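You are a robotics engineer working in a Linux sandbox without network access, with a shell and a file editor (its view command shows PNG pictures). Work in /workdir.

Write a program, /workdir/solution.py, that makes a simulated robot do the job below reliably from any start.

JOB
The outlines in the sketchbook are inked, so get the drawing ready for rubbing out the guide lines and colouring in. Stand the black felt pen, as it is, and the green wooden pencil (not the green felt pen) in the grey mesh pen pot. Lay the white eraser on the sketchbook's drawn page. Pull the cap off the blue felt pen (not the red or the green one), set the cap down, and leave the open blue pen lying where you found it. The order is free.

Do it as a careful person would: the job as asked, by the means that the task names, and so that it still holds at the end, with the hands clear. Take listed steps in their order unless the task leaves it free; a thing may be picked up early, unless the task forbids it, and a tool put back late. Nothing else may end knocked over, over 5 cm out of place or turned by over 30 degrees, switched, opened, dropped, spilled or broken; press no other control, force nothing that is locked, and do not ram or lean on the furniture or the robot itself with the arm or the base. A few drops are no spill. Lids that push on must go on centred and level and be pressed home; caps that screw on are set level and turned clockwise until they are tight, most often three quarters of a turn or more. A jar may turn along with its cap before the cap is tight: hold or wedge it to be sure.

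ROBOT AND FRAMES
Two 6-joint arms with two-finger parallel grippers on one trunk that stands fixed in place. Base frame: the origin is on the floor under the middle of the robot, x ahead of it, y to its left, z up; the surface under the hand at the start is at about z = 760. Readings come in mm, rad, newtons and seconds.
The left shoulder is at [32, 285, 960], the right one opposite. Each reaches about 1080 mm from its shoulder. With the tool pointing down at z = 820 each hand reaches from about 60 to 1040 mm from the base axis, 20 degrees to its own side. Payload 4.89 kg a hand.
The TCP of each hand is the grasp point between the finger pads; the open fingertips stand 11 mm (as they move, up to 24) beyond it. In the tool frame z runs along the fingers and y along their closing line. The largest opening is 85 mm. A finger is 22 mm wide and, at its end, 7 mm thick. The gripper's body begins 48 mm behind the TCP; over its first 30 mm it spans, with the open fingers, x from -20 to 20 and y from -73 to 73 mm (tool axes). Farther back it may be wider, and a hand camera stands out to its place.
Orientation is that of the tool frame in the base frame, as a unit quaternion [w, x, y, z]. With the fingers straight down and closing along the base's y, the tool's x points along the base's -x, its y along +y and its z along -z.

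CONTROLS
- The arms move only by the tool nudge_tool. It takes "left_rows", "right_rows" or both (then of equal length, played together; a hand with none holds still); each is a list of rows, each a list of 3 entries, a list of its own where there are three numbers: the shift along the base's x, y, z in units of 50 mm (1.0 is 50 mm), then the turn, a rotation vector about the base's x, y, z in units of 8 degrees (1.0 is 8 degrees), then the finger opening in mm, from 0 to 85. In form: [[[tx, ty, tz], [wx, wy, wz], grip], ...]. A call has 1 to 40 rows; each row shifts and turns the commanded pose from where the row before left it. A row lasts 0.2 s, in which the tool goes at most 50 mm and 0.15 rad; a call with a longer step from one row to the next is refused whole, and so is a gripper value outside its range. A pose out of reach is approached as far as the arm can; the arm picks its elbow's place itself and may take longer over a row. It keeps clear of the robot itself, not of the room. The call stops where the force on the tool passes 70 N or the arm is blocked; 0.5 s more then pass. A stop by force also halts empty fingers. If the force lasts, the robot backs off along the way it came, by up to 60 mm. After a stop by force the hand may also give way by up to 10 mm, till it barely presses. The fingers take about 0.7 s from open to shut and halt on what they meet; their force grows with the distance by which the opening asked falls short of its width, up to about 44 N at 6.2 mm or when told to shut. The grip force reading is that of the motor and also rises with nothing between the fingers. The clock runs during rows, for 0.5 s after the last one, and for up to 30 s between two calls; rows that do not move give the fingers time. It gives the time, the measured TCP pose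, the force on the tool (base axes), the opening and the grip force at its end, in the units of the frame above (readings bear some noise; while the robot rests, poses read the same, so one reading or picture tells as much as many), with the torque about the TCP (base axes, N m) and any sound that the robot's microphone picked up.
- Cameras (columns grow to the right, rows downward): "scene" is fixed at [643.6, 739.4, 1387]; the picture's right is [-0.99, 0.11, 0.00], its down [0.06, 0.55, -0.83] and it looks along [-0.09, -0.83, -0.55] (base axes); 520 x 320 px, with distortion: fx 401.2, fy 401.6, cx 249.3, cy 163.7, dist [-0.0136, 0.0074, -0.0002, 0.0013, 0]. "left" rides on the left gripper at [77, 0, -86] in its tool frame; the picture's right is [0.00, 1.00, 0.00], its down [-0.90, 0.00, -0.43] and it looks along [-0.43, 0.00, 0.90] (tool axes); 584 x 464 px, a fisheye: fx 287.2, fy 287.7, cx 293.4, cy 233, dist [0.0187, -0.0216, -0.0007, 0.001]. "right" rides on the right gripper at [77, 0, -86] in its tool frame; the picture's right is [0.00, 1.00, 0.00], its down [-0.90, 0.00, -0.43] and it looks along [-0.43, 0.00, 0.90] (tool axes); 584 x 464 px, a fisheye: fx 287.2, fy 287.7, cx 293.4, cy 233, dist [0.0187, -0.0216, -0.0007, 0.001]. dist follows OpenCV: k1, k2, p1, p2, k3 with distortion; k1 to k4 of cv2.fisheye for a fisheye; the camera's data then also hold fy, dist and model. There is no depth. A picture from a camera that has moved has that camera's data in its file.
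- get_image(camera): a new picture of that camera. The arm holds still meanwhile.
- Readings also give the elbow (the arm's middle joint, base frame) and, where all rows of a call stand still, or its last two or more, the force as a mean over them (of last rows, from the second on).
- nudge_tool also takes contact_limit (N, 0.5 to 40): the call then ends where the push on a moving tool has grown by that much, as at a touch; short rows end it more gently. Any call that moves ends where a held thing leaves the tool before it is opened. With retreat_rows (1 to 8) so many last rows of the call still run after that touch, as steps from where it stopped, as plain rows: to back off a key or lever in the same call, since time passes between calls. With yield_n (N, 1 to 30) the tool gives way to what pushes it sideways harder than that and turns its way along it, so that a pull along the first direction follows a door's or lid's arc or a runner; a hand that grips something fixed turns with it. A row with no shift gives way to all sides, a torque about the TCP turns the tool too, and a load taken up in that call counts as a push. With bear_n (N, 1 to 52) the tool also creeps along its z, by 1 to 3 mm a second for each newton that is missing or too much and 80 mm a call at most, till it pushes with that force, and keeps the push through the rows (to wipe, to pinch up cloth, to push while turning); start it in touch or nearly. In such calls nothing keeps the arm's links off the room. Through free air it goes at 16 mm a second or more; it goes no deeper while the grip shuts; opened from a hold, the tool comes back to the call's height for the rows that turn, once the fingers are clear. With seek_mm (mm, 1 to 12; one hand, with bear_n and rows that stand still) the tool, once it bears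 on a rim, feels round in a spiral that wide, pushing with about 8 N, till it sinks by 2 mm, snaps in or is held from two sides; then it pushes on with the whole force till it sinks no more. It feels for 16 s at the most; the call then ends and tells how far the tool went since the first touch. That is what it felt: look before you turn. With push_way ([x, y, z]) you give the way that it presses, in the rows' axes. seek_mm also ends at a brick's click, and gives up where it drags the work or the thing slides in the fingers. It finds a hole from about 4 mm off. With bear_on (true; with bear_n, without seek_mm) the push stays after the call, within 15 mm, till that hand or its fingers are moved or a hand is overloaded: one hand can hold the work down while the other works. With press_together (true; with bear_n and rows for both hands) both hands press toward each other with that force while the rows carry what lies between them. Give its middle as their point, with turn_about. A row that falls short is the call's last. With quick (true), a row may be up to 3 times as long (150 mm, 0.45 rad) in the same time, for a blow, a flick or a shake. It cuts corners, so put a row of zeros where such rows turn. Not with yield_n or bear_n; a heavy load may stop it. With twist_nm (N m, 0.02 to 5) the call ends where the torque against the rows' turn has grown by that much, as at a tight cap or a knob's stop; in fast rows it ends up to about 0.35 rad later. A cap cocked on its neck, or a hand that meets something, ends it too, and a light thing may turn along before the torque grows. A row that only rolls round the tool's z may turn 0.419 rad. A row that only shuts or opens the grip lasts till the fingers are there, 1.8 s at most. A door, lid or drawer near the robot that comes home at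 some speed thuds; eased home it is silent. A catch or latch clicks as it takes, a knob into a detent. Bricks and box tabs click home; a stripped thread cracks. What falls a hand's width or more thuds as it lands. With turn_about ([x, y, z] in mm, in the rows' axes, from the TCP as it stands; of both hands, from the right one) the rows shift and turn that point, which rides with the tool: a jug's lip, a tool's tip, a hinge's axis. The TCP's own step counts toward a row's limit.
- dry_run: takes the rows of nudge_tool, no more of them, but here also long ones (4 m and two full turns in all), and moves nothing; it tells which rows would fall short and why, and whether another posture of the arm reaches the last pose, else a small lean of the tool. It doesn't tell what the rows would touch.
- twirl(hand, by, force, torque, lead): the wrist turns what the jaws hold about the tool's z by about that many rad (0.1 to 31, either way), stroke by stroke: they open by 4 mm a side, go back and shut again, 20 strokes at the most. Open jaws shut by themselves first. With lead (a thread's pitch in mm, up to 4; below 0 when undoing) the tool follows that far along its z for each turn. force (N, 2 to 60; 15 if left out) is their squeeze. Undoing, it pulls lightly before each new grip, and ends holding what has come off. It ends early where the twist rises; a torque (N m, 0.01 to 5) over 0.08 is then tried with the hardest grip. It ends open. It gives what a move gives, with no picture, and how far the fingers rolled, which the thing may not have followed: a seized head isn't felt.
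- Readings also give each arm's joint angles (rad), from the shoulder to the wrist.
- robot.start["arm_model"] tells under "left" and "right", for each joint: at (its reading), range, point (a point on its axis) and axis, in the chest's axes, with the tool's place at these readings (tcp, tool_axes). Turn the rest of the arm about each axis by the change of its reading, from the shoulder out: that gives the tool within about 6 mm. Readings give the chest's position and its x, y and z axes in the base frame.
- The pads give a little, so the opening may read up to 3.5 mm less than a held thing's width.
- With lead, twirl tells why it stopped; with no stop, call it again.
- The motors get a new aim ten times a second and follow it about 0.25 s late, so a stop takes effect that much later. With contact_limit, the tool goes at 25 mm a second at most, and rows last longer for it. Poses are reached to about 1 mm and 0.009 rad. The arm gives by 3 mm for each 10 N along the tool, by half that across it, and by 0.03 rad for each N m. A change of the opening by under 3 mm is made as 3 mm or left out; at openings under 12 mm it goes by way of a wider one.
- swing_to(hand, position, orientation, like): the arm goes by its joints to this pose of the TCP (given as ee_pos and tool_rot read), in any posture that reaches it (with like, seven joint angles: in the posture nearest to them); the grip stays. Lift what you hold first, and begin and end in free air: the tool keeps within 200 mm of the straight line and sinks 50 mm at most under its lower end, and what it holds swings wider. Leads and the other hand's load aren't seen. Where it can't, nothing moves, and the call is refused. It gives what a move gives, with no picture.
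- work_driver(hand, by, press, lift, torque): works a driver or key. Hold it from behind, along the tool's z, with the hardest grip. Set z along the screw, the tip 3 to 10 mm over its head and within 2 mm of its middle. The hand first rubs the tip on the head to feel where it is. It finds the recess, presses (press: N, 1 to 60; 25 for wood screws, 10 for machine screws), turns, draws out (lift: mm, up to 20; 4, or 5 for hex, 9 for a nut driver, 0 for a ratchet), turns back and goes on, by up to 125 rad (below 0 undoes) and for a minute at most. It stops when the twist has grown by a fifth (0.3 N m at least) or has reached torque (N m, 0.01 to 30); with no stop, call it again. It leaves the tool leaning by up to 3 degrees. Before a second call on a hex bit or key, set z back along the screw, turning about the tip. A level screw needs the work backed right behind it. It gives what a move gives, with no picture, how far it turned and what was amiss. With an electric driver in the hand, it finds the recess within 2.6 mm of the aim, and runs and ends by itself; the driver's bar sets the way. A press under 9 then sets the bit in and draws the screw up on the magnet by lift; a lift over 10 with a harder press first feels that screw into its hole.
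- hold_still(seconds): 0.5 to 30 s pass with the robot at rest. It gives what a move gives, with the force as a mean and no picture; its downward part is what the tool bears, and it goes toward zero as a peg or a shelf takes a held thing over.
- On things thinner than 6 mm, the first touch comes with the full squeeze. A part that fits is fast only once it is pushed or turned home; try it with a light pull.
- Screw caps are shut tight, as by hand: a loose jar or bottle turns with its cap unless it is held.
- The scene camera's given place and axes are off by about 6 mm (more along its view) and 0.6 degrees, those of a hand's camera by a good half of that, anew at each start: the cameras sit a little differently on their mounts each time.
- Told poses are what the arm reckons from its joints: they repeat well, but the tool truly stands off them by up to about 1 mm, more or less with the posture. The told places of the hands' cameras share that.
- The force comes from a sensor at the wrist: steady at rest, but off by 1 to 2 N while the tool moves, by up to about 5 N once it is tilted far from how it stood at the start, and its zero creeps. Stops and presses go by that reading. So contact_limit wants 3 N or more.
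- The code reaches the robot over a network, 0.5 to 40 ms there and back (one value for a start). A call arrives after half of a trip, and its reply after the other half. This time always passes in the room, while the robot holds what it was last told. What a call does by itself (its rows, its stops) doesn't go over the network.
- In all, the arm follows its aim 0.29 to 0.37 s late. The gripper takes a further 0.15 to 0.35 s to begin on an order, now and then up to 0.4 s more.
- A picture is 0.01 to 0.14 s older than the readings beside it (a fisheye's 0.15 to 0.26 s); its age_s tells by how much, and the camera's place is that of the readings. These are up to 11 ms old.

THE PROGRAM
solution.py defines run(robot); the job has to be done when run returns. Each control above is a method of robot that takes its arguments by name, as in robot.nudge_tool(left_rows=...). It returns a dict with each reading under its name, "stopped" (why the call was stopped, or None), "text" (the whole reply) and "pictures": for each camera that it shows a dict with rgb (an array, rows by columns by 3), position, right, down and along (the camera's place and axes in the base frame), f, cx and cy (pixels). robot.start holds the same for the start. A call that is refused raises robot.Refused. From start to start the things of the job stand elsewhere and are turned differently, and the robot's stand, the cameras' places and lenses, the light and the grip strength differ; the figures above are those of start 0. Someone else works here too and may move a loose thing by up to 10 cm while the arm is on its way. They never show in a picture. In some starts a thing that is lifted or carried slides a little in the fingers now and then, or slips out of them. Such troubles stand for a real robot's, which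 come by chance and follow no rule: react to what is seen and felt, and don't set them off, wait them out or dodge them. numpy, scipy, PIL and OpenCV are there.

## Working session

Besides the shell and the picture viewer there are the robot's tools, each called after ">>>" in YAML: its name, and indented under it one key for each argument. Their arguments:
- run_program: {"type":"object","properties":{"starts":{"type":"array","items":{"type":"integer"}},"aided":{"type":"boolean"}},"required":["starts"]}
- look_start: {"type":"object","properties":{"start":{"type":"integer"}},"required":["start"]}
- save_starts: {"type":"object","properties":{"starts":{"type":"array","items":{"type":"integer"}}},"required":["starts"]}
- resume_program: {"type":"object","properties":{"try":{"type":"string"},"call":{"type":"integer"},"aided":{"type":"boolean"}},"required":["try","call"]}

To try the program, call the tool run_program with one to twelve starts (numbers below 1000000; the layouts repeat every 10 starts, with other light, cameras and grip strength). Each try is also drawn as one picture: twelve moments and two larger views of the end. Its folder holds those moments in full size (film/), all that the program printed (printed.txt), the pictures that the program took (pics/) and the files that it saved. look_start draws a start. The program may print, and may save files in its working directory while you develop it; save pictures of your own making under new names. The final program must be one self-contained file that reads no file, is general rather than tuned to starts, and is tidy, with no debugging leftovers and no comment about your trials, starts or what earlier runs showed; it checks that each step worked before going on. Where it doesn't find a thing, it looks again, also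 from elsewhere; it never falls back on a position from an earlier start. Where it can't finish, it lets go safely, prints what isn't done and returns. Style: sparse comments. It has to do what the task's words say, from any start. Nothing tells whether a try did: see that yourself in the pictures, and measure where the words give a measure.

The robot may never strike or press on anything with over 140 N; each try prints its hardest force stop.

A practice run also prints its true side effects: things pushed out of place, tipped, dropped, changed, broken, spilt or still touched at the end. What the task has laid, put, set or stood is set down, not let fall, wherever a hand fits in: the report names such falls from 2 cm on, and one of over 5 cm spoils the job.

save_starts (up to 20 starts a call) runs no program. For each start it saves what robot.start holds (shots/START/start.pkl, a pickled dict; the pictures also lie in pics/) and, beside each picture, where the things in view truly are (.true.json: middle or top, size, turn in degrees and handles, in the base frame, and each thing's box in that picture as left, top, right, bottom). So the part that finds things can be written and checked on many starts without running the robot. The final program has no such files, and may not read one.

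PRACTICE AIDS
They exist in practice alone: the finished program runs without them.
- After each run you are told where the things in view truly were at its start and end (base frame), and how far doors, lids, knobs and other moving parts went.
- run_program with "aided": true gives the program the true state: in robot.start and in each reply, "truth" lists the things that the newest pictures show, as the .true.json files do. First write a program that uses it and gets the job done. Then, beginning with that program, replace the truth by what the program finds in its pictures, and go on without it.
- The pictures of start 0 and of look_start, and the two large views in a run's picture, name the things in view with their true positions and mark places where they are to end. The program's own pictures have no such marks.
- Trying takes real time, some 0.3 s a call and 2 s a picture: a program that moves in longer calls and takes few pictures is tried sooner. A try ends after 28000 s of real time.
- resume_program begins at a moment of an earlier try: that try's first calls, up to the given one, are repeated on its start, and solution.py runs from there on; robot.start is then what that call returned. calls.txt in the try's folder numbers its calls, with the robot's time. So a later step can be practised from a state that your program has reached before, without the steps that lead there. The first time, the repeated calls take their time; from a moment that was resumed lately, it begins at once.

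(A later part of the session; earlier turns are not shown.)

```bash
cd /workdir; cat src/p1_geom.py src/p2_vision.py
```

```text
"""Tidy the drawing desk: uncap the blue pen, stand the black pen and the pencil in the pot,
and lay the eraser on the sketchbook's page. Lengths are in mm, angles in degrees."""
from dataclasses import dataclass, replace
from functools import cached_property, lru_cache, partial
from itertools import product

import cv2
import numpy as np
from scipy.spatial.distance import cdist
from scipy.spatial.transform import Rotation

HANDS = ("left", "right")
UP = np.array([0.0, 0.0, 1.0])
TABLE = 760.0
PAGE = TABLE + 16.0
PAGE_HALF = np.array([105.0, 74.0])
POT_RADIUS, POT_FLOOR, POT_RIM = 40.0, TABLE + 4.0, TABLE + 98.0
DESK = (380, 1260, -700, 740)  # x and y range of all that is looked at

BLUE, OPEN_BLUE, CAP = "blue pen", "open blue pen", "cap"
BLACK, PENCIL, ERASER, POT, BOOK = "black pen", "pencil", "eraser", "pot", "sketchbook"
# Rear end, front end, width and height of the things that get handled.
SIZE = {BLUE: (-71.5, 89.5, 9.0, 9.6), OPEN_BLUE: (-71.5, 71.5, 9.0, 9.0),
        CAP: (-22.5, 22.5, 13.0, 11.0), BLACK: (-71.5, 71.5, 9.0, 9.0),
        PENCIL: (-85.0, 85.0, 7.0, 7.0), ERASER: (-31.0, 31.0, 22.0, 12.0)}
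CAP_AT = 67.0  # the cap's middle along the shut pen


class Trouble(Exception):
    """A step went wrong and has to be looked at again."""


# ---------------------------------------------------------------- geometry

def other(hand):
    return HANDS[hand == "left"]


def forms(kind):
    return (BLUE, OPEN_BLUE) if kind in (BLUE, OPEN_BLUE) else (kind,)


def half_height(kind):
    return SIZE[kind][3] / 2 if kind in SIZE else 0.0


def wrap(angle):
    return (angle + 180.0) % 360.0 - 180.0


def towards(angle):
    a = np.radians(angle)
    return np.array([np.cos(a), np.sin(a), 0.0])


def bearing(v):
    return np.degrees(np.arctan2(v[1], v[0]))


def norm(v):
    return np.linalg.norm(v, axis=-1)


def beads(a, b, radius, spacing=8.0):
    """Spheres (x, y, z, radius) along a line."""
    line = np.linspace(a, b, int(norm(np.subtract(b, a)) / spacing) + 2)
    return np.column_stack([line, np.full(len(line), radius)])


def gap(a, b):
    """The least distance between two sets of spheres."""
    if not len(a) or not len(b):
        return np.inf
    return (cdist(a[:, :3], b[:, :3]) - a[:, 3:] - b[:, 3]).min()


def joined(sets):
    return np.vstack([np.empty((0, 4)), *sets])


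@dataclass(eq=False)
class Pose:
    """A tool pose with a level closing line. The camera trails the heading, and a positive
    lean swings the fingers towards it."""
    at: np.ndarray
    heading: float
    lean: float = 0.0

    @cached_property
    def axes(self):
        ahead, c, s = towards(self.heading), np.cos(np.radians(self.lean)), np.sin(np.radians(self.lean))
        return np.array([-c * ahead - s * UP, towards(self.heading + 90), s * ahead - c * UP]).T

    def moved(self, shift):
        return replace(self, at=self.at + shift)

    def backed(self, distance):
        return self.moved(-distance * self.axes[:, 2])

    def world(self, points):
        out = np.array(points, float)
        out[..., :3] = out[..., :3] @ self.axes.T + self.at
        return out

    def local(self, points):
        out = np.array(points, float)
        out[..., :3] = (out[..., :3] - self.at) @ self.axes
        return out


@dataclass(eq=False)
class Thing:
    """Something lying level; `at` is its middle and `angle` points to its front end."""
    kind: str
    at: np.ndarray
    angle: float = 0.0
    score: float = 1.0

    def point(self, along, across=0.0):
        return self.at + along * towards(self.angle) + across * towards(self.angle + 90)

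    def offset(self, point):
        shift = np.asarray(point)[..., :2] - self.at[:2]
        return shift @ np.array([towards(self.angle)[:2], towards(self.angle + 90)[:2]]).T

    @property
    def ends(self):
        return np.array([self.point(s) for s in SIZE[self.kind][:2]])

    @cached_property
    def spheres(self):
        if self.kind == POT:
            return np.array([(*(self.at + 33 * towards(a) + z * UP), 9)
                             for a in range(0, 360, 24) for z in np.linspace(10, POT_RIM - TABLE - 7, 6)])
        if self.kind == BOOK:
            return np.vstack([beads(self.point(-105, y) - 8 * UP, self.point(100, y) - 8 * UP, 8, 16)
                              for y in np.linspace(-68, 68, 9)])
        rear, front, width, height = SIZE[self.kind]
        r, side = height / 2, (width - height) / 2
        return np.vstack([beads(self.point(rear + r, y), self.point(front - r, y), r)
                          for y in ((-side, side) if side > 0.5 else (0.0,))])


def fingertip(opening):
    """How far the fingertips stand beyond the TCP; they swing out on a parallelogram."""
    return np.sqrt(57.5 ** 2 - (opening / 2 - 5.5) ** 2) - 34.0


def finger_drop(opening, lean):
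    """How far the lowest corner of the fingers lies under the TCP."""
    return fingertip(opening) * np.cos(np.radians(lean)) + 11 * abs(np.sin(np.radians(lean)))


PADS = 12
CAMERA = np.array([77.0, 0.0, -86.0])


@lru_cache(None)
def hand_shape(opening):
    """The gripper as spheres in the tool frame, the finger pads first."""
    half, tip = opening / 2, fingertip(opening)
    pads, links = [], []
    for s, x in product((-1, 1), repeat=2):
        pads += [(7 * x, s * (half + 4), tip - 4, 4), (6 * x, s * (half + 5), tip - 15, 6),
                 (5 * x, s * (half + 6), tip - 28, 7)]
        links += [(9 * x, s * (half / 2 + 12), tip - 66, 12)]
    for s in (-1, 1):
        knuckle = np.array([0, s * (half + 25), tip - 50])
        crank = np.array([0, s * (55 + opening / 12), -63 - opening * 0.28])
        links += [(0, s * (half + 11), tip - 44, 14), (*knuckle, 11), (*(knuckle + crank) / 2, 11),
                  (*crank, 11), (0, s * 40, -78, 14), (0, s * 15, -70, 24),
                  (-42, s * 12, -88, 18), (-42, s * 12, -112, 18)]
    body = [(0, 0, z, 41) for z in range(-110, -280, -32)]
    return np.array(pads + links + body + [(83, 0, -98, 24), (52, 0, -118, 12)], float)


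class Arm:
    """Closed-form kinematics of one arm in its elbow-up posture."""

    def __init__(self, model, chest):
        point, axis = np.array(model["point"]) + chest, np.array(model["axis"])
        pitch_axis = axis[1] * np.sign(np.cross(point[5] - point[0], axis[1])[2])
        flat = point - np.outer((point - point[0]) @ pitch_axis, pitch_axis)
        self.base = point[0]
        self.side = (point[5] - point[0]) @ pitch_axis
        self.upper, self.fore = norm(flat[3] - flat[1]), norm(flat[4] - flat[3])
        self.wrist = abs((point[6] - point[5]) @ axis[5])
        self.tool = abs((np.array(model["tcp"]) + chest - point[5]) @ axis[6])
        self.roll_limit = np.degrees(model["range"][6][1]) - 8

    def azimuth(self, pose):
        to_wrist = pose.backed(self.tool).at - self.base
        return bearing(to_wrist) - np.degrees(np.arcsin(self.side / max(norm(to_wrist[:2]), 200)))

    def unwrapped(self, pose):
        """The heading, counted so that blending two of them never winds up the wrist."""
        azimuth = self.azimuth(pose)
        return azimuth + wrap(pose.heading - azimuth)

    def links(self, pose, slack=10.0):
        """The forearm and wrist as spheres, or None where the pose is out of reach."""
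        (x, y, z), azimuth = pose.axes.T, self.azimuth(pose)
        ahead, left = towards(azimuth), towards(azimuth + 90)
        link = np.cross(z, left)
        if norm(link) < 0.4:
            return None
        link /= norm(link)
        if abs(np.degrees(np.arctan2(-y @ link, -x @ link))) > self.roll_limit:
            return None
        centre = pose.at - self.tool * z
        bend = centre - self.wrist * link
        end = bend - self.side * left
        out, up = (end - self.base) @ ahead, end[2] - self.base[2]
        span = np.hypot(out, up)
        if not 260 < span < self.upper + self.fore - slack:
            return None
        rise = np.arctan2(up, out) + np.arccos(
            min(1.0, (self.upper ** 2 + span ** 2 - self.fore ** 2) / (2 * self.upper * span)))
        elbow = self.base + self.upper * (np.cos(rise) * ahead + np.sin(rise) * UP)
        if link @ (end - elbow) < -0.2 * self.fore:
            return None
        stub = np.sign(self.side) * 25 * left
        return np.vstack([beads(elbow, end, 48, 50), beads(end - stub, bend, 46, 40),
                          beads(bend - 25 * link, centre, 44, 40)])


# ---------------------------------------------------------------- vision

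# Weights on log red, green and blue.
LIGHT = np.array([1, 1, 1]) / 3
BLUENESS = np.array([-0.6, -0.4, 1.0])
GREENNESS = np.array([-0.7, 1.0, -0.3])
TINT = np.zeros(3)  # stands for any hue


def channel(colours, weights):
    return (colours @ weights if weights.any() else np.ptp(colours, axis=-1)).astype(np.float32)


class View:
    """One picture of a hand's camera, in log colours against their median, without the robot."""

    def __init__(self, picture, robot_spheres=()):
        self.camera = picture
        self.eye = np.array(picture["position"], float)
        self.axes = np.array([picture["right"], picture["down"], picture["along"]], float)
        self.image = np.log(picture["rgb"].astype(np.float32) + 6.0)
        self.hidden = np.ones(self.image.shape[:2], np.uint8)
        cv2.circle(self.hidden, (int(picture["cx"]), int(picture["cy"])), int(1.06 * picture["f"]), 0, -1)
        for *centre, radius in robot_spheres:
            ray = np.array(centre) - self.eye
            if norm(ray) > radius + 30 and ray @ self.axes[2] > 0:
                size = 1.1 * picture["f"] * np.arcsin(min(1.0, (radius + 4) / norm(ray)))
                cv2.circle(self.hidden, self.project(np.array(centre)).astype(int).tolist(), int(size), 1, -1)
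        self.image -= np.median(self.image[::4, ::4][self.hidden[::4, ::4] == 0], axis=0)
        self.masked = np.where(self.hidden[..., None], np.float32(np.nan), self.image)

    def project(self, points):
        x, y, z = np.moveaxis((points - self.eye) @ self.axes.T, -1, 0)
        r = np.hypot(x, y) + 1e-9
        theta = np.minimum(np.arctan2(r, z), 1.6)
        scale = theta * (1 + theta ** 2 * np.polyval(self.camera["dist"][3::-1], theta ** 2)) / r
        return np.stack([self.camera["cx"] + self.camera["f"] * scale * x,
                         self.camera["cy"] + self.camera["fy"] * scale * y], -1)

    def sample(self, points):
        """Log colours at a 2-D array of points; NaN where they can't be seen."""
        pixels = self.project(points).astype(np.float32)
        return cv2.remap(self.masked, pixels, None, cv2.INTER_LINEAR, borderValue=(np.nan,) * 3)

    def plan(self, box, z, step=1):
        """The picture as a map of the level plane at height z, indexed [x, y]."""
        x, y = np.meshgrid(np.arange(*box[:2], step), np.arange(*box[2:], step), indexing="ij")
        image = self.sample(np.dstack([x, y, np.full(x.shape, z)]))
        image[np.hypot(x - self.eye[0], y - self.eye[1]) > 2.6 * (self.eye[2] - z)] = np.nan
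        return image

    def box(self, near=None, reach=0):
        centre = self.eye if near is None else near
        reach = reach or 1.6 * (self.eye[2] - TABLE)
        x, y = (np.clip([centre[i] - reach, centre[i] + reach], *DESK[2 * i:2 * i + 2]) for i in (0, 1))
        return tuple(int(v) for v in (x[0], max(x[1], x[0] + 8), y[0], max(y[1], y[0] + 8)))


def known_mean(values, axis=-1):
    count = np.isfinite(values).sum(axis)
    return np.where(count > 0, np.nansum(values, axis) / np.maximum(count, 1), np.nan)


def morph(image, operation, size):
    filled = np.nan_to_num(image, nan=float(known_mean(image.ravel())))
    kernel = cv2.getStructuringElement(cv2.MORPH_ELLIPSE if size < 10 else cv2.MORPH_RECT, (size, size))
    return cv2.morphologyEx(filled, operation, kernel) + 0 * image


@dataclass(eq=False)
class Mark:
    """A feature of a thing: across `points`, the colour `weights` exceed by about `level` on
    the side against `normals`. With `apart`, the two samples keep that distance. A small
    feature is widened to `spread`; a `faint` one may show either way round in the hand's shadow."""
    points: np.ndarray
    normals: np.ndarray
    weights: np.ndarray
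    level: float
    apart: float = 0.0
    rise: float = 0.0
    spread: int = 1
    faint: bool = False


def edge(a, b, normal, weights, level, count=4, apart=0.0):
    return Mark(np.linspace(a, b, count), np.tile(normal, (count, 1)), weights, level, apart)


def sides(start, stop, half, weights, level, pieces):
    cuts = np.linspace(start, stop, pieces + 1)
    return [edge((a + 3, s * half), (b - 3, s * half), (0, s), weights, level)
            for a, b in zip(cuts, cuts[1:]) for s in (-1, 1)]


def end(x, facing, weights, level, half=1.0, apart=0.0):
    return edge((x, -half), (x, half), (facing, 0), weights, level, 3, apart)


def patch(inside, outside, weights, level):
    shift = np.subtract(outside, inside)
    middle = np.add(inside, outside) / 2
    return Mark(middle[None], shift[None] / norm(shift), weights, level, norm(shift))


def ring(middle, radius, weights, level, apart=0.0, rise=0.0):
    ways = np.array([towards(a)[:2] for a in range(0, 360, 8)])
    return Mark(middle + radius * ways, ways, weights, level, apart, rise)


def having(*marks, **changes):
    return [replace(mark, **changes) for mark in marks]


DARK_BLUE, DARK_GREEN, PAPER = BLUENESS - LIGHT, GREENNESS - LIGHT / 4, LIGHT + 2 * BLUENESS
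BARREL = sides(-52, 44, 4.5, BLUENESS, 0.35, 3) + having(end(-52.5, -1, BLUENESS, 0.35), rise=4)
MARKS = {
    BLUE: BARREL + having(end(44.5, 1, BLUENESS, 0.35, apart=9), patch((38, 0), (56, 0), BLUENESS, 0.35), rise=4)
    + having(patch((87.5, 0), (104, 0), BLUENESS, 0.25), rise=3, spread=9),
    OPEN_BLUE: BARREL + [patch((52, 0), (52, 11), DARK_BLUE, 0.4), patch((40, 0), (87, 0), BLUENESS, 0.35)]
    + having(patch((65, 0), (65, 16), BLUENESS, 0.25), spread=5),
    BLACK: sides(-52, 50, 4.5, -LIGHT, 0.3, 3) + [patch((52, 0), (78, 0), -LIGHT, 0.3)]
    + having(end(-52.5, -1, -LIGHT, 0.4), patch((-45, 0), (-62, 0), -LIGHT, 0.6),
             *(patch((-62, 0), (-62, y), LIGHT, 0.15) for y in (-10, 10)), rise=4),
    PENCIL: sides(-85, 64, 3.5, DARK_GREEN, 0.3, 4)
    + [end(-85, -1, DARK_GREEN, 0.3), end(64, 1, DARK_GREEN, 0.3), patch((68, 0), (68, 10), -BLUENESS, 0.08)],
    ERASER: having(*sides(-30, 30, 11, LIGHT, 0.08, 2), end(-30, -1, LIGHT, 0.08, 7), end(30, 1, LIGHT, 0.08, 7),
                   faint=True)
    + [edge((-22, 3 * s), (0, 3 * s), (0, s), -LIGHT, 0.1, 8, 6) for s in (-1, 1)],
    POT: [ring(0, 40, -LIGHT, 0.1, rise=POT_RIM - TABLE - 3), ring(0, 40, -LIGHT, 0.1, rise=2),
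          ring(0, 40, -LIGHT, 0.2, 40, rise=2)],
    BOOK: [edge((-85, 74 * s), (95, 74 * s), (0, s), PAPER, 0.15, 16) for s in (-1, 1)]
    + [edge((105, -65), (105, 65), (1, 0), PAPER, 0.15, 12), ring((33, -3), 44, TINT, 0.25, 40)],
}
# Points that have no hue, with the most tint that they may show.
GREY = {BLACK: (np.linspace((-45, 0), (45, 0), 12), 0.2), ERASER: (np.linspace((-26, 0), (26, 0), 12), 0.1),
        POT: (ring(0, 20, TINT, 0).points, 0.12)}
# Where in each thing the seed points of the search lie, and the score that counts as found.
SEED_AT = {BOOK: (33.0, -3.0), ERASER: (-11.0, 0.0)}
ENOUGH = {BLUE: 0.6, OPEN_BLUE: 0.8, BLACK: 0.6, PENCIL: 0.6, ERASER: 0.5, POT: 0.55, BOOK: 0.45}


def seed_map(kind, image):
    """Places that might belong to such a thing."""
    if kind in (BLUE, OPEN_BLUE, PENCIL):
        return morph(channel(image, GREENNESS if kind == PENCIL else BLUENESS), cv2.MORPH_TOPHAT, 17) > 0.12
    if kind == BLACK:
        return morph(channel(image, LIGHT), cv2.MORPH_BLACKHAT, 17) > 0.5
    if kind == ERASER:
        return morph(channel(image, LIGHT), cv2.MORPH_BLACKHAT, 11) > 0.06
    if kind == BOOK:
        return cv2.blur(np.float32(channel(image, TINT) > 0.35), (61, 61)) > 0.45
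    return np.ones(image.shape[:2], bool)


class Matcher:
    """Scores placements (x, y, angle) of one kind of thing in one view."""

    def __init__(self, view, kind, box, ground, whole):
        z = ground + half_height(kind) * (2 if kind == ERASER else 1)
        self.kind, self.origin, self.marks, self.whole = kind, np.array(box[::2]), MARKS[kind], whole
        plans = {rise: view.plan(box, z + rise) for rise in {m.rise for m in self.marks}}
        self.eye, self.colours = view.eye, plans[min(plans)]
        if kind == BLACK:  # its glint would split the barrel
            plans = {rise: np.dstack([morph(c, cv2.MORPH_OPEN, 5) for c in cv2.split(plan)])
                     for rise, plan in plans.items()}
        self.plan = plans[min(plans)]
        keys = [(m.rise, m.spread, tuple(m.weights)) for m in self.marks]
        maps = {}
        for rise, spread, weights in set(keys):
            image = cv2.GaussianBlur(channel(plans[rise], np.array(weights)), (3, 3), 0.7)
            maps[rise, spread, weights] = morph(image, cv2.MORPH_DILATE, spread) if spread > 1 else image
        self.maps = [maps[key] for key in keys]

    def read(self, image, places, points):
        p = ((places[:, :2] - self.origin) @ [1, 1j])[:, None] + np.exp(1j * np.radians(places[:, 2:])) * (points @ [1, 1j])
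        return cv2.remap(image, p.imag.astype(np.float32), p.real.astype(np.float32), cv2.INTER_LINEAR,
                         borderValue=(np.nan,) * 3)

    def parts(self, places, apart, softness=1.0):
        """How well each mark shows, and how much of it is hidden."""
        fits, hidden = [], []
        for mark, image in zip(self.marks, self.maps):
            shift = (mark.apart or apart) / 2 * mark.normals
            step = self.read(image, places, mark.points - shift) - self.read(image, places, mark.points + shift)
            hidden.append(np.isnan(step).mean(1))
            if self.kind == POT and mark is self.marks[0]:  # the rim shows only where it is the outline
                step[(self.eye[:2] - places[:, :2]) @ mark.normals.T > POT_RADIUS] = np.nan
            fit = known_mean(np.tanh(step / (mark.level * softness)))
            fits.append(abs(fit) if mark.faint and not self.whole else fit)
        return np.array(fits).T, np.array(hidden).T

    def score(self, places, apart):
        if len(places) > 20000:
            return np.concatenate([self.score(half, apart) for half in np.array_split(places, 2)])
        fits, hidden = self.parts(places, apart)
        worst = np.sort(np.nan_to_num(fits, nan=1.0), 1)[:, :2].mean(1)
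        score = (known_mean(fits) + worst) / 2 - (0.6 * hidden.max(1) if self.whole else 0.2 * hidden.mean(1))
        if self.kind in GREY:
            points, allowed = GREY[self.kind]
            colour = np.nan_to_num(known_mean(self.read(self.colours, places, points), 1))
            score -= 3 * np.maximum(0, channel(colour, TINT) - allowed)
        return np.where(hidden.mean(1) < 0.6, score, -1.0)

    def refine(self, place):
        steps = np.array(list(product((0, -1, 1, -2, 2), repeat=3)), float)
        steps[:, 2] *= self.kind != POT
        for size, apart in ((2.0, 6.0), (1.0, 5.0), (0.5, 3.0), (0.25, 3.0)):
            tries = place + size * steps
            place = tries[np.nan_to_num(self.parts(tries, apart, 3.0)[0], nan=0.2).mean(1).argmax()]
        return place


def detect(view, kind, ground, near=None, within=0.0, whole=True):
    """The best match for a thing that rests at the height `ground`, anywhere or `within` of `near`."""
    matcher = Matcher(view, kind, view.box(near, within and within + 130), ground, whole)
    if np.isfinite(matcher.plan[..., 0]).sum() < 1000:
        return None
    seeds = np.argwhere(seed_map(kind, matcher.plan)[::3, ::3]) * 3 + matcher.origin
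    turn = {POT: 360, ERASER: 10}.get(kind, 4)
    sx, sy = SEED_AT.get(kind, (0.0, 0.0))
    places = np.vstack([np.column_stack([seeds - (sx * towards(a) + sy * towards(a + 90))[:2],
                                         np.full(len(seeds), a)]) for a in range(0, 360, turn)])
    if within:
        places = places[norm(places[:, :2] - near[:2]) <= within]
    if not len(places):
        return None
    scores, fits = matcher.score(places, 7.0), []
    for _ in range(4):
        start = places[scores.argmax()]
        scores[(norm(places[:, :2] - start[:2]) < 8) & (abs(wrap(places[:, 2] - start[2])) < 20)] = -2
        fits.append(matcher.refine(start))
    if kind in SIZE:
        best = fits[matcher.score(np.array(fits), 5.0).argmax()]
        turned = best + np.outer(np.arange(-24, 25), towards(best[2])) + (0, 0, 180)
        fits.append(matcher.refine(turned[matcher.score(turned, 5.0).argmax()]))
    scores = matcher.score(np.array(fits), 5.0)
    x, y, angle = fits[scores.argmax()]
    return Thing(kind, np.array([x, y, ground + half_height(kind)]), wrap(angle), scores.max())


def still_there(view, thing):
    """How well the thing shows within a few mm of its place, partly hidden as it may be."""
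    matcher = Matcher(view, thing.kind, view.box(thing.at, 130), thing.at[2] - half_height(thing.kind), False)
    shifts = np.array(list(product(range(-8, 9, 2), range(-8, 9, 2), (-4, -2, 0, 2, 4))))
    return matcher.score(shifts + (*thing.at[:2], thing.angle), 6.0).max()


def standing_in(view, pot, kind):
    """The score, foot and top of the best match for a pen that leans in the pot."""
    length = SIZE[kind][1] - SIZE[kind][0]
    weights, level, first, last = (GREENNESS, 0.25, 6, 146) if kind == PENCIL else (-LIGHT - 2 * GREENNESS, 0.7, 22, 132)
    stations = np.linspace(first, last, 20)[:, None]

    def ends(lines):
        foot = pot.at + np.insert(lines[:, :2], 2, POT_FLOOR - TABLE, 1)
        way = pot.at + np.insert(lines[:, 2:], 2, POT_RIM - TABLE, 1) - foot
        return foot, way / norm(way)[:, None]

    def scores(lines, apart):
        foot, way = ends(lines)
        middle = foot[:, None] + stations * way[:, None]
        across = np.cross(way, foot - view.eye)
        end_on = norm(across) < 0.25 * norm(foot - view.eye)
        across = (across / norm(across)[:, None])[:, None]
        left, right, *inside = (view.sample(middle + y * across) @ weights for y in (-apart, apart, -2.5, 0, 2.5))
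        fit = np.tanh((np.max(inside, 0) - np.maximum(left, right)) / level)
        extent = norm(np.diff(view.project(middle[:, [0, -1]]), axis=1)[:, 0])
        score = np.nan_to_num(fit).mean(1) - end_on
        return score, score * extent ** 0.25  # of two lines that fit, the longer one reaches the pen's ends

    disc = [p for p in product(range(-35, 36, 5), repeat=2) if np.hypot(*p) < 36]
    lines = np.array([(*foot, *rim) for foot in disc for rim in disc if np.hypot(*rim) > 20], float)
    lines = lines[np.argsort(-scores(lines, 8.5)[1])[:20]]
    lines = (lines[:, None] + list(product((-2, 0, 2), repeat=4))).reshape(-1, 4)
    fits, merits = scores(lines, 7.0)
    (foot,), (way,) = ends(lines[[merits.argmax()]])
    return fits.max(), np.array([foot, foot + length * way])


def distance_to(mask):
    return cv2.distanceTransform((~mask).astype(np.uint8), cv2.DIST_L2, 5)


def bare_votes(view, step):
    """A map of the desk: above zero where the view shows the bare table, below where it doesn't."""
    plan = cv2.resize(view.plan(DESK, TABLE, step / 2), None, fx=0.5, fy=0.5, interpolation=cv2.INTER_AREA)
    seen = np.isfinite(plan[..., 0])
    odd = plan @ LIGHT < -0.6
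    for weights, level in ((LIGHT, 0.2), (BLUENESS, 0.15), (GREENNESS, 0.1)):
        highest, lowest = (cv2.dilate(np.nan_to_num(s * channel(plan, weights), nan=-9), np.ones((3, 3)))
                           for s in (1, -1))
        odd |= seen & (highest + lowest > level)
    plain = seen & (distance_to(odd) * step > 8)
    _, labels = cv2.connectedComponents(plain.astype(np.uint8), connectivity=4)
    table = plain & (labels == np.bincount(labels[plain], minlength=1).argmax())
    x, y = np.indices(seen.shape) * step + (DESK[::2] - view.eye[:2])[:, None, None]
    return (table * 2.0 - 1.0) * seen * (1 + (x ** 2 + y ** 2) / (view.eye[2] - TABLE) ** 2) ** -2
```

```bash
cd /workdir; cat src/p3_motion.py src/p4_plan.py
```

```text
# ---------------------------------------------------------------- the desk, as far as it is known

CELL = 4
CARRY = TABLE + 34.0  # clears all that lies flat
CLUTTER = TABLE + 55.0  # taken as the height of whatever else stands about


class Desk:
    def __init__(self):
        self.things, self.standing = {}, {}
        self.cells = np.dstack(np.meshgrid(np.arange(*DESK[:2], CELL), np.arange(*DESK[2:], CELL), indexing="ij"))
        self.votes = np.zeros(self.cells.shape[:2])
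        self.explained = np.zeros(self.cells.shape[:2], bool)
        self.space = self.votes.copy()

    def chart(self, view=None):
        if view:
            self.votes += bare_votes(view, CELL)
        clutter = cv2.morphologyEx(((self.votes <= 0) & ~self.explained).astype(np.uint8),
                                   cv2.MORPH_OPEN, np.ones((3, 3)))
        self.space = CELL * distance_to(clutter > 0)

    def forget(self, kind):
        for form in forms(kind):
            self.things.pop(form, None)

    def note(self, thing):
        if thing.kind == POT and self.standing:
            self.standing = {kind: ends + thing.at - self.things[POT].at for kind, ends in self.standing.items()}
        self.forget(thing.kind)
        self.things[thing.kind] = thing
        for x, y, _, radius in thing.spheres:
            self.explained |= norm(self.cells - (x, y)) < radius + (30 if thing.kind == POT else 20)
        self.chart()

    def room(self, points):
        """The level distance from unknown things."""
        index = np.clip((points[:, :2] - DESK[::2]) / CELL, 0, np.subtract(self.space.shape, 1)).astype(int)
        return self.space[index[:, 0], index[:, 1]]

    def on_page(self, points, margin=0.0):
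        book = self.things.get(BOOK)
        return book is not None and (abs(book.offset(points)) < PAGE_HALF - margin).all()

    def ground(self, point):
        return PAGE if self.on_page(point) else TABLE

    def settled(self, thing):
        """The thing as it would lie if it were let go."""
        return replace(thing, at=np.array([*thing.at[:2], self.ground(thing.at) + half_height(thing.kind)]))

    def tall(self):
        pot = [self.things[POT].spheres] if POT in self.things else []
        return joined(pot + [beads(*ends, 7, 12) for ends in self.standing.values()])

    def flat(self, *but):
        return joined(thing.spheres for kind, thing in self.things.items() if kind not in (POT, *but))

    def headroom(self, spheres):
        z, radius = spheres[:, 2], spheres[:, 3]
        over_clutter = np.hypot(self.room(spheres), np.maximum(z - CLUTTER, 0)) - radius - 6
        return min(over_clutter.min(), (z - radius).min() - CARRY)


# ---------------------------------------------------------------- the robot

@dataclass(eq=False)
class Load:
    """What a hand holds: its two ends and its spheres in the tool frame."""
    kind: str
    ends: np.ndarray
    spheres: np.ndarray
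    width: float

    def lying(self, pose):
        rear, front = pose.world(self.ends)
        first, last = SIZE[self.kind][:2]
        return Thing(self.kind, rear + (front - rear) * first / (first - last), bearing(front - rear))


class Rig:
    """Moves the hands along routes that keep clear of the desk's things and of each other."""

    def __init__(self, robot, desk):
        self.robot, self.desk, self.reading = robot, desk, robot.start
        chest = np.array(robot.start["chest position"])
        self.arms = {hand: Arm(robot.start["arm_model"][hand], chest) for hand in HANDS}
        self.opening = {hand: int(min(85, round(self.width(hand)))) for hand in HANDS}
        self.load = dict.fromkeys(HANDS)
        self.pose, self.aim = {}, {}
        for hand in HANDS:
            self.sync(hand)

    def width(self, hand):
        return self.reading[hand + "_grip_width"]

    def sync(self, hand):
        at = np.array(self.reading[hand + "_ee_pos"], float)
        axes = Rotation.from_quat(np.roll(self.reading[hand + "_tool_rot"], -1)).as_matrix()
        heading = bearing(axes[:, 1]) - 90
        self.aim[hand] = at, axes
        self.pose[hand] = Pose(at, heading, np.degrees(np.arctan2(axes[:, 2] @ towards(heading), -axes[2, 2])))

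    def body(self, hand, pose, opening, load=None, slack=10.0):
        """Hand, load and forearm as spheres, or None where the pose is out of reach."""
        links = self.arms[hand].links(pose, slack)
        if links is None:
            return None
        shape = hand_shape(round(load.width) if load else opening)
        return joined([pose.world(joined([shape, load.spheres]) if load else shape), links])

    def occupied(self, hand):
        body = self.body(hand, self.pose[hand], self.opening[hand], self.load[hand], -20)
        return self.pose[hand].world(hand_shape(85)) if body is None else body

    def view(self, hand):
        picture = self.robot.get_image(camera=hand)["pictures"][hand]
        return View(picture, joined([self.pose[hand].world(hand_shape(round(max(self.width(hand), 0)))),
                                     self.occupied(other(hand))]))

    def row(self, hand, pose):
        at, axes = self.aim[hand]
        turn = Rotation.from_matrix(pose.axes @ axes.T).as_rotvec(degrees=True)
        self.aim[hand], self.pose[hand] = (pose.at, pose.axes), pose
        return [((pose.at - at) / 50).tolist(), (turn / 8).tolist(), float(self.opening[hand])]

    def play(self, hand, path, **options):
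        """Runs through the poses, one a row, and tells why the arm stopped early, if it did."""
        for first in range(0, len(path), 40):
            rows = [self.row(hand, pose) for pose in path[first:first + 40]]
            try:
                self.reading = self.robot.nudge_tool(**{hand + "_rows": rows}, **options)
            except self.robot.Refused as refusal:
                self.sync(hand)
                raise Trouble(f"a move was refused: {refusal}")
            if self.reading["stopped"]:
                self.sync(hand)
                break
        self.check_loads()
        return self.reading["stopped"]

    def check_loads(self):
        for hand, load in self.load.items():
            if load and self.width(hand) < load.width / 2:
                self.load[hand] = None
                self.desk.things[load.kind] = self.desk.settled(load.lying(self.pose[hand]))
                raise Trouble(f"the {load.kind} slipped out of the {hand} hand")

    def numbers(self, hand, pose):
        return np.array([*pose.at, self.arms[hand].unwrapped(pose), pose.lean])

    def paced(self, hand, keys, step, ease=3):
        """Poses for the rows of a path through the keys, with a soft start and end."""
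        keys = np.array([self.numbers(hand, pose) for pose in [self.pose[hand], *keys]])
        change = np.diff(keys, axis=0)
        rows = np.maximum(norm(change[:, :3]) / step, norm(change[:, 3:]) / min(7.5, 2 + step / 5)) + 1e-6
        count = int(np.ceil(rows.sum())) + ease - 1
        speed = np.minimum(np.minimum(np.arange(1, count + 1), np.arange(count, 0, -1)), ease)
        times = np.cumsum(speed) / speed.sum() * rows.sum()
        path = np.array([np.interp(times, np.cumsum([0, *rows]), column) for column in keys.T]).T
        return [Pose(p[:3], p[3], p[4]) for p in path]

    def move(self, hand, *keys, step=15.0):
        stopped = self.play(hand, self.paced(hand, keys, step) + [keys[-1]])
        if stopped:
            raise Trouble(f"the {hand} hand was stopped: {stopped}")

    def feel(self, hand, *keys, step=2.5):
        """Creeps on until the hand touches something, and tells whether it did."""
        return bool(self.play(hand, self.paced(hand, keys, step, 1), contact_limit=3))

    def grip(self, hand, opening):
        if opening != self.opening[hand]:
            self.opening[hand] = opening
            self.play(hand, [self.pose[hand]] * 3)

    def travel(self, hand, goal):
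        route = self.route(hand, goal)
        if route is None and not self.load[other(hand)]:
            self.park(other(hand))
            route = self.route(hand, goal)
        if route is None:
            raise Trouble(f"the {hand} hand finds no way")
        self.move(hand, *route, goal, step=25.0 if self.load[hand] else 42.0)
        self.sync(hand)
        if norm(self.pose[hand].at - goal.at) > 4 or abs(wrap(self.pose[hand].heading - goal.heading)) > 3:
            raise Trouble(f"the {hand} hand fell short")

    def rest(self, hand):
        return Pose(np.array([480.0, 450.0 if hand == "left" else -450.0, TABLE + 280]), 0.0)

    def park(self, hand):
        route = self.route(hand, self.rest(hand))
        if route is None:
            raise Trouble(f"the {hand} hand can't get out of the way")
        if norm(self.pose[hand].at - self.rest(hand).at) > 20:
            self.move(hand, *route, self.rest(hand), step=42.0)
            self.sync(hand)

    def route(self, hand, goal):
        """Key poses of the best way to the goal: low where the hand carries something."""
        start, end = self.numbers(hand, self.pose[hand]), self.numbers(hand, goal)
        aside = towards(bearing(end - start) + 90)
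        best, least = None, np.inf
        for bend in (0, -70, 70, -140, 140, -240, 240):
            length = 2 * np.hypot(norm(end[:2] - start[:2]) / 2, bend)
            if length >= least:
                break
            s = np.linspace(0, 1, int(max(length / 25, norm(end[3:] - start[3:]) / 8)) + 2)
            line = start + np.outer(s, end - start)
            line[:, :3] += np.outer(np.sin(np.pi * s), bend * aside)
            if self.load[hand]:
                line[:, 4] = start[4] + (end[4] - start[4]) * s ** 3
                line[:, 2] = min(start[2], end[2])
            else:
                line[:, 2] += np.sin(np.pi * s) * np.clip(TABLE + 150 - line[:, 2], 0, length / 3)
            poses = self.cleared(hand, line, start[2], end[2])
            if poses:
                heights = np.array([pose.at[2] for pose in poses])
                cost = length + (heights - line[:, 2]).mean() * (length / 40 if self.load[hand] else 1)
                if cost < least:
                    best, least = poses, cost
        return best

    def cleared(self, hand, line, first, last):
        """The line of poses, lifted wherever something is in the way; None if that doesn't help."""
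        tall, rival = self.desk.tall(), self.occupied(other(hand))

        def margins(numbers, z):
            pose = Pose(np.array([*numbers[:2], z]), *numbers[3:])
            body = self.body(hand, pose, self.opening[hand], self.load[hand], 3)
            if body is None:
                return np.full(3, -np.inf)
            return np.array([gap(body, tall) - 15, gap(body, rival) - 20, self.desk.headroom(body)])

        # Close to either end, the way may be as tight as that end is.
        share = np.clip(1 - norm(line[:, None, :2] - line[[0, -1], :2]) / 60, 0, 1)
        tight = np.clip([margins(line[0], first), margins(line[-1], last)], -30, 0) - 1
        tight[:, 2] = 0
        allowed = np.minimum(share[:, :1] * tight[0], share[:, 1:] * tight[1])
        heights = []
        for numbers, limit in zip(line, allowed):
            z = next((z for z in np.arange(numbers[2], TABLE + 400, 8) if (margins(numbers, z) >= limit).all()), None)
            if z is None:
                return None
            heights.append(z)
        heights[0], heights[-1] = max(heights[0], first), max(heights[-1], last)
        apart = np.maximum(abs(np.subtract.outer(*[np.arange(len(line))] * 2)) - 1, 0)
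        heights = (np.array(heights) - 22 * apart).max(1)
        if all((margins(numbers, z) >= limit).all() for numbers, z, limit in zip(line, heights, allowed)):
            return [Pose(np.array([*numbers[:2], z]), *numbers[3:]) for numbers, z in zip(line, heights)]
        return None


# ---------------------------------------------------------------- planning

HOVER = 32.0
PULL = 42.0
RELEASE = 22  # the opening that lets a pen go in the pot
BY_THE_TIP = {BLACK: 41.0, PENCIL: 53.0}  # where a pen is held to stand it tip up
MIDDLE = np.array([620.0, -150.0])  # both hands work with ease about here


@dataclass(eq=False)
class Grip:
    hand: str
    pose: Pose
    width: float
    cost: float = 0.0

    @property
    def opening(self):
        return int(self.width + 22)

    def resembles(self, grip):
        return self.hand == grip.hand and norm(self.pose.world(CAMERA) - grip.pose.world(CAMERA)) < 40

    def load(self, thing):
        return Load(thing.kind, self.pose.local(thing.ends), self.pose.local(thing.spheres), self.width)


def follow(pose, old, new):
    """The pose that is to `new` what the given one is to `old`."""
    return Pose(new.point(*old.offset(pose.at)) + (pose.at[2] - old.at[2]) * UP,
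                pose.heading + new.angle - old.angle, pose.lean)


def cheapest(options):
    """The rest of the (cost, ...) tuple with the lowest finite cost, or None."""
    best = min(options, key=lambda option: option[0], default=(np.inf,))
    return best[1:] if np.isfinite(best[0]) else None


def share_seen(pose, points, blockers):
    """The share of the points that the hand's camera would show."""
    eye = pose.world(CAMERA)
    rays = points - eye
    lengths = norm(rays)[:, None]
    rays = rays / lengths
    x, y, z = (rays @ pose.axes).T
    off_axis = np.arccos(np.clip(0.9 * z - 0.43 * x, -1, 1))
    framed = (off_axis < 0.9) & (off_axis * abs(0.9 * x + 0.43 * z) < 0.74 * np.sin(off_axis))
    blockers = blockers[norm(blockers[:, :3] - eye) > blockers[:, 3] + 30]
    along = np.clip(rays @ (blockers[:, :3] - eye).T, 0, lengths)
    blocked = norm(eye + along[..., None] * rays[:, None] - blockers[:, :3]) < 1.1 * blockers[:, 3] + 5
    return (framed & ~blocked.any(1)).mean()


class Planner:
    def __init__(self, rig, desk):
        self.rig, self.desk = rig, desk
        self.used = []  # grips that were begun; a second try takes another

    def twist(self, hand, pose):
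        return abs(wrap(pose.heading - self.rig.arms[hand].azimuth(pose)))

    def free(self, hand, pose):
        body = self.rig.body(hand, pose, 85, self.rig.load[hand])
        return body is not None and gap(body, self.desk.tall()) > 20 and self.desk.headroom(body) > 0

    def look(self, thing, tried):
        """A hand and a pose for a close look at the thing, unlike those already tried."""
        options = []
        points = thing.spheres[:: 1 + len(thing.spheres) // 30, :3]
        blockers = self.desk.tall() if thing.kind != POT else joined([])
        nearest = 190 if thing.kind in (POT, BOOK) or tried else 140
        for hand, turn, lean, distance in product(HANDS, (0, -35, 35, -70, 70, -110, 110), (0, 20, 35),
                                                  (nearest, nearest + 45, nearest + 100)):
            outward = thing.at - self.rig.arms[hand].base
            pose = Pose(np.zeros(3), bearing(outward) + turn, lean)
            pose = pose.moved(thing.at - pose.world((17, 0, distance)))
            cost = (0.2 * abs(turn) + 0.3 * distance + 0.2 * abs(outward[1])
                    + abs(lean - np.interp(thing.at[0], (780, 900), (0, 20)))
                    + sum(60 for old in tried if norm(old.world(CAMERA) - pose.world(CAMERA)) < 70))
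            options.append((cost, hand, pose))
        for _, hand, pose in sorted(options, key=lambda option: option[0]):
            if self.free(hand, pose) and share_seen(pose, points, joined([blockers, pose.world(hand_shape(85))])) > 0.97:
                return hand, pose
        raise Trouble(f"there is no place from which to look at the {thing.kind}")

    def strain(self, grip, but):
        """What it costs to work at this pose, among all things `but` some; infinite if it can't be."""
        hand, pose = grip.hand, grip.pose
        body = self.rig.body(hand, pose, grip.opening)
        if body is None or self.rig.arms[hand].links(pose.moved((HOVER + 10) * UP)) is None:
            return np.inf
        pads, rest = body[:PADS], body[PADS:]
        margin = min(gap(body, self.desk.tall()) - 8, gap(pads, self.desk.flat(*but)) - 3,
                     gap(rest, self.desk.flat(*(kind for kind in but if kind != BOOK))) - 3,
                     (rest[:, 2] - rest[:, 3]).min() - TABLE - 6)
        low = body[body[:, 2] - body[:, 3] < CLUTTER]
        crowding = np.max(low[:, 3] + 5 - self.desk.room(low), initial=0)
        return (np.inf if margin < 0 else 3 * max(0, 12 - margin) + crowding + 0.5 * abs(pose.lean)
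                + 0.06 * self.twist(hand, pose) + 10 * (self.rig.arms[hand].links(pose, 30) is None))

    def grips(self, thing, places, leans, turns=(0, 180), hands=HANDS):
        """Ways to take a lying thing, the easiest first."""
        rear, front, width, _ = SIZE[thing.kind]
        on_book, grips = thing.at[2] > PAGE, []
        for hand, along, lean, turn in product(hands, places, leans, turns):
            at, lengthwise = thing.point(along), turn % 180 != 0
            if lengthwise and along:
                continue
            grip = Grip(hand, None, front - rear if lengthwise else width)
            at[2] += finger_drop(grip.opening, lean) - half_height(thing.kind)
            grip.pose = Pose(at, thing.angle + turn, lean)
            grip.cost = (self.strain(grip, [thing.kind] + [BOOK] * int(on_book))
                         + 0.6 * abs(along - places[0]) + 25 * lengthwise + 1.5 * max(0, abs(lean) - 25)
                         + 20 * sum(grip.resembles(old) for old in self.used))
            grips.append(grip)
        return sorted((grip for grip in grips if grip.cost < np.inf), key=lambda grip: grip.cost)

    def laying(self, grip, thing, spots):
        """(cost, pose) for laying the gripped thing on each of the (cost, thing) spots."""
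        for cost, spot in spots:
            pose = follow(grip.pose, thing, spot)
            but = [thing.kind] + [BOOK] * int(spot.at[2] > PAGE)
            yield (cost + self.strain(replace(grip, pose=pose), but)
                   + 0.04 * abs(wrap(spot.angle - thing.angle)), pose)

    def page_spots(self):
        book, spots = self.desk.things[BOOK], []
        others = self.desk.flat(ERASER, BOOK)
        for along, across, turn in product((0, -20, 20, -40, 40), (0, -16, 16, -32, 32), range(0, 360, 20)):
            spot = Thing(ERASER, book.point(along, across) + half_height(ERASER) * UP, book.angle + turn)
            if self.desk.on_page(spot.spheres, 20) and gap(spot.spheres, others) > 8:
                spots.append((np.hypot(along, across), spot))
        return spots

    def table_spots(self, thing, near, turns, avoid=()):
        """Bare places for the thing about a point."""
        others, spots = joined([self.desk.flat(thing.kind), self.desk.tall(), *avoid]), []
        for x, y, turn in product(range(-200, 201, 25), range(-200, 201, 25), turns):
            spot = Thing(thing.kind, np.array([near[0] + x, near[1] + y, TABLE + half_height(thing.kind)]),
                         thing.angle + turn)
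            if self.desk.room(spot.spheres).min() > 35 and gap(spot.spheres, others) > 30:
                spots.append((0.3 * np.hypot(x, y), spot))
        return sorted(spots, key=lambda spot: spot[0])[:150]

    def shifting(self, thing, spots):
        """A grip and the pose to which it takes the thing, for the best of the spots."""
        eraser = thing.kind == ERASER
        grips = self.grips(thing, (0, -12, 12, -22, 22) if eraser else (0, -25, 25, -50),
                           (0, 15, 25, 35, 45, -15, -25, -35, -45), (0, 180, 90, -90) if eraser else (0, 180))
        best, seen = None, set()
        for grip in grips:
            if best and grip.cost >= best[0]:
                break
            key = grip.hand, grip.pose.lean, grip.width
            if key not in seen or len(spots) == 1:
                seen.add(key)
                for cost, pose in self.laying(grip, thing, spots):
                    if grip.cost + cost < (best[0] if best else np.inf):
                        best = grip.cost + cost, grip, pose
        return best and best[1:]

    def apart(self, grip, mate):
        """The gap between two hands that work together, and while either one hovers."""
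        gaps = []
        for rise, mate_rise in ((0, 0), (HOVER, 0), (0, HOVER)):
            gaps.append(gap(self.rig.body(grip.hand, grip.pose.moved(rise * UP), grip.opening),
                            self.rig.body(mate.hand, mate.pose.moved(mate_rise * UP), mate.opening)))
        return min(gaps)

    def uncapping(self, pen):
        """The grip on the barrel, the place where the pen lies for the pull, and the grip on the cap."""
        holds = self.grips(pen, (-30, -45, -15), (15, 25, -15, -25, -35))
        places = [(0.0, pen)] + [(30 + cost + 0.2 * abs(wrap(spot.angle - pen.angle)), spot) for cost, spot
                                 in self.table_spots(pen, pen.at, (0, 90 - pen.angle, -90 - pen.angle))[::3]]
        best = (np.inf,)
        for place_cost, place in places:
            if place_cost + holds[0].cost > best[0] if holds else True:
                break
            for pull in self.grips(place, (CAP_AT,), (15, 25, -15, -25, -35)):
                pull.width = SIZE[CAP][2]
                pulled = replace(pull, pose=pull.pose.moved(PULL * towards(place.angle)))
                cap = Thing(CAP, place.point(CAP_AT + PULL), place.angle)
                if gap(cap.spheres, self.desk.flat(BLUE)) < 8:
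                    continue
                pull_cost = place_cost + max(pull.cost, self.strain(pulled, [BLUE]))
                for hold in holds:
                    if hold.hand != pull.hand and pull_cost + hold.cost < best[0]:
                        held = replace(hold, pose=follow(hold.pose, pen, place))
                        cost = pull_cost + max(hold.cost, self.strain(held, [BLUE]))
                        margin = self.apart(held, pull) if cost < best[0] else 0
                        if margin > 12 and cost + max(0, 22 - margin) < best[0]:
                            best = cost + max(0, 22 - margin), hold, place, pull
        return cheapest([best])

    def insertions(self, hand, load, heading):
        """(cost, entry, final) poses that bring the pen's rear end to the floor of the pot."""
        pot, (foot, top) = self.desk.things[POT], load.ends
        rim = np.array([(*(pot.at + 38 * towards(a) + (POT_RIM - TABLE - 2) * UP), 2.5) for a in range(0, 360, 8)])
        standing = joined(beads(*ends, 4.5) for ends in self.desk.standing.values())
        upright = np.degrees(np.arctan2(foot[0] - top[0], foot[2] - top[2]))
        sides = (0, -8, 8, -15, 15) if len(standing) else (0,)
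        for angle, (tilt, run), side in product(range(-180, 180, 15), ((12, 14), (20, 19)), sides):
            pose = Pose(np.zeros(3), angle, upright - tilt)
            middle = pot.at + side * towards(angle + 90) - pose.world(foot)
            entry = pose.moved(middle + (POT_RIM + 18 - TABLE) * UP)
            final = pose.moved(middle - run * towards(angle) + (POT_FLOOR - TABLE) * UP)
            body = self.rig.body(hand, final, RELEASE)
            if body is None or any(self.rig.arms[hand].links(p) is None for p in (entry, final.backed(60))):
                continue
            way = joined(final.moved(s * (entry.at - final.at)).world(load.spheres) for s in (0, 0.3, 0.6, 1))
            margins = np.array([gap(body, joined([rim, standing])), 31.5 - np.hypot(run, side), gap(way, standing)])
            if margins[0] > 3:
                yield ((np.maximum(0, (16, 16, 14) - margins) ** 2).sum() / 3 + 0.6 * abs(pose.lean)
                       + 0.06 * (abs(wrap(angle - heading)) + self.twist(hand, final)), entry, final)

    def meetings(self, grip, pen):
        """(cost, offering pose, the other hand's grip, the pen as offered) for handing a pen over."""
        taker = other(grip.hand)
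        for x, y, turn in product((0, 70, -70), (0, -80, 80, 160, 260), (0, -30, 30)):
            offered = Thing(pen.kind, np.array([*(MIDDLE + (x, y)), CARRY + 6]),
                            (90 if taker == "left" else -90) + turn)
            offer = replace(grip, pose=follow(grip.pose, pen, offered))
            cost = (self.strain(offer, [pen.kind]) + 0.05 * norm(offered.at - pen.at)
                    + np.maximum(0, 120 - self.desk.room(offered.spheres)).max() / 4)
            if cost < np.inf:
                take = Grip(taker, Pose(offered.point(BY_THE_TIP[pen.kind]), offered.angle, -40).backed(9), grip.width)
                cost += self.strain(take, [pen.kind])
                margin = self.apart(offer, take) if cost < np.inf else 0
                if margin > 12:
                    yield cost + 2 * max(0, 28 - margin), offer.pose, take, offered

    def potting(self, pen):
        """A grip on the pen, and how the other hand takes it over; a grip off the table is the last resort."""
        def ending(grip, thing):
            return min((cost for cost, *_ in self.insertions(grip.hand, grip.load(thing), grip.pose.heading)),
                       default=np.inf)

        options = [(grip.cost + ending(grip, pen) + 150, grip, None)
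                   for grip in self.grips(pen, (BY_THE_TIP[pen.kind] - 4,), (-30,), (0,))]
        for grip in self.grips(pen, (-32, -48), (15, 25, 35, -15, -25, -35)):
            if grip.pose.axes[:, 2] @ towards(pen.angle) > 0:
                meeting = min(self.meetings(grip, pen), key=lambda m: m[0], default=None)
                if meeting:
                    options.append((grip.cost + meeting[0] + ending(*meeting[2:]), grip, meeting[1:]))
        return cheapest(options)
```

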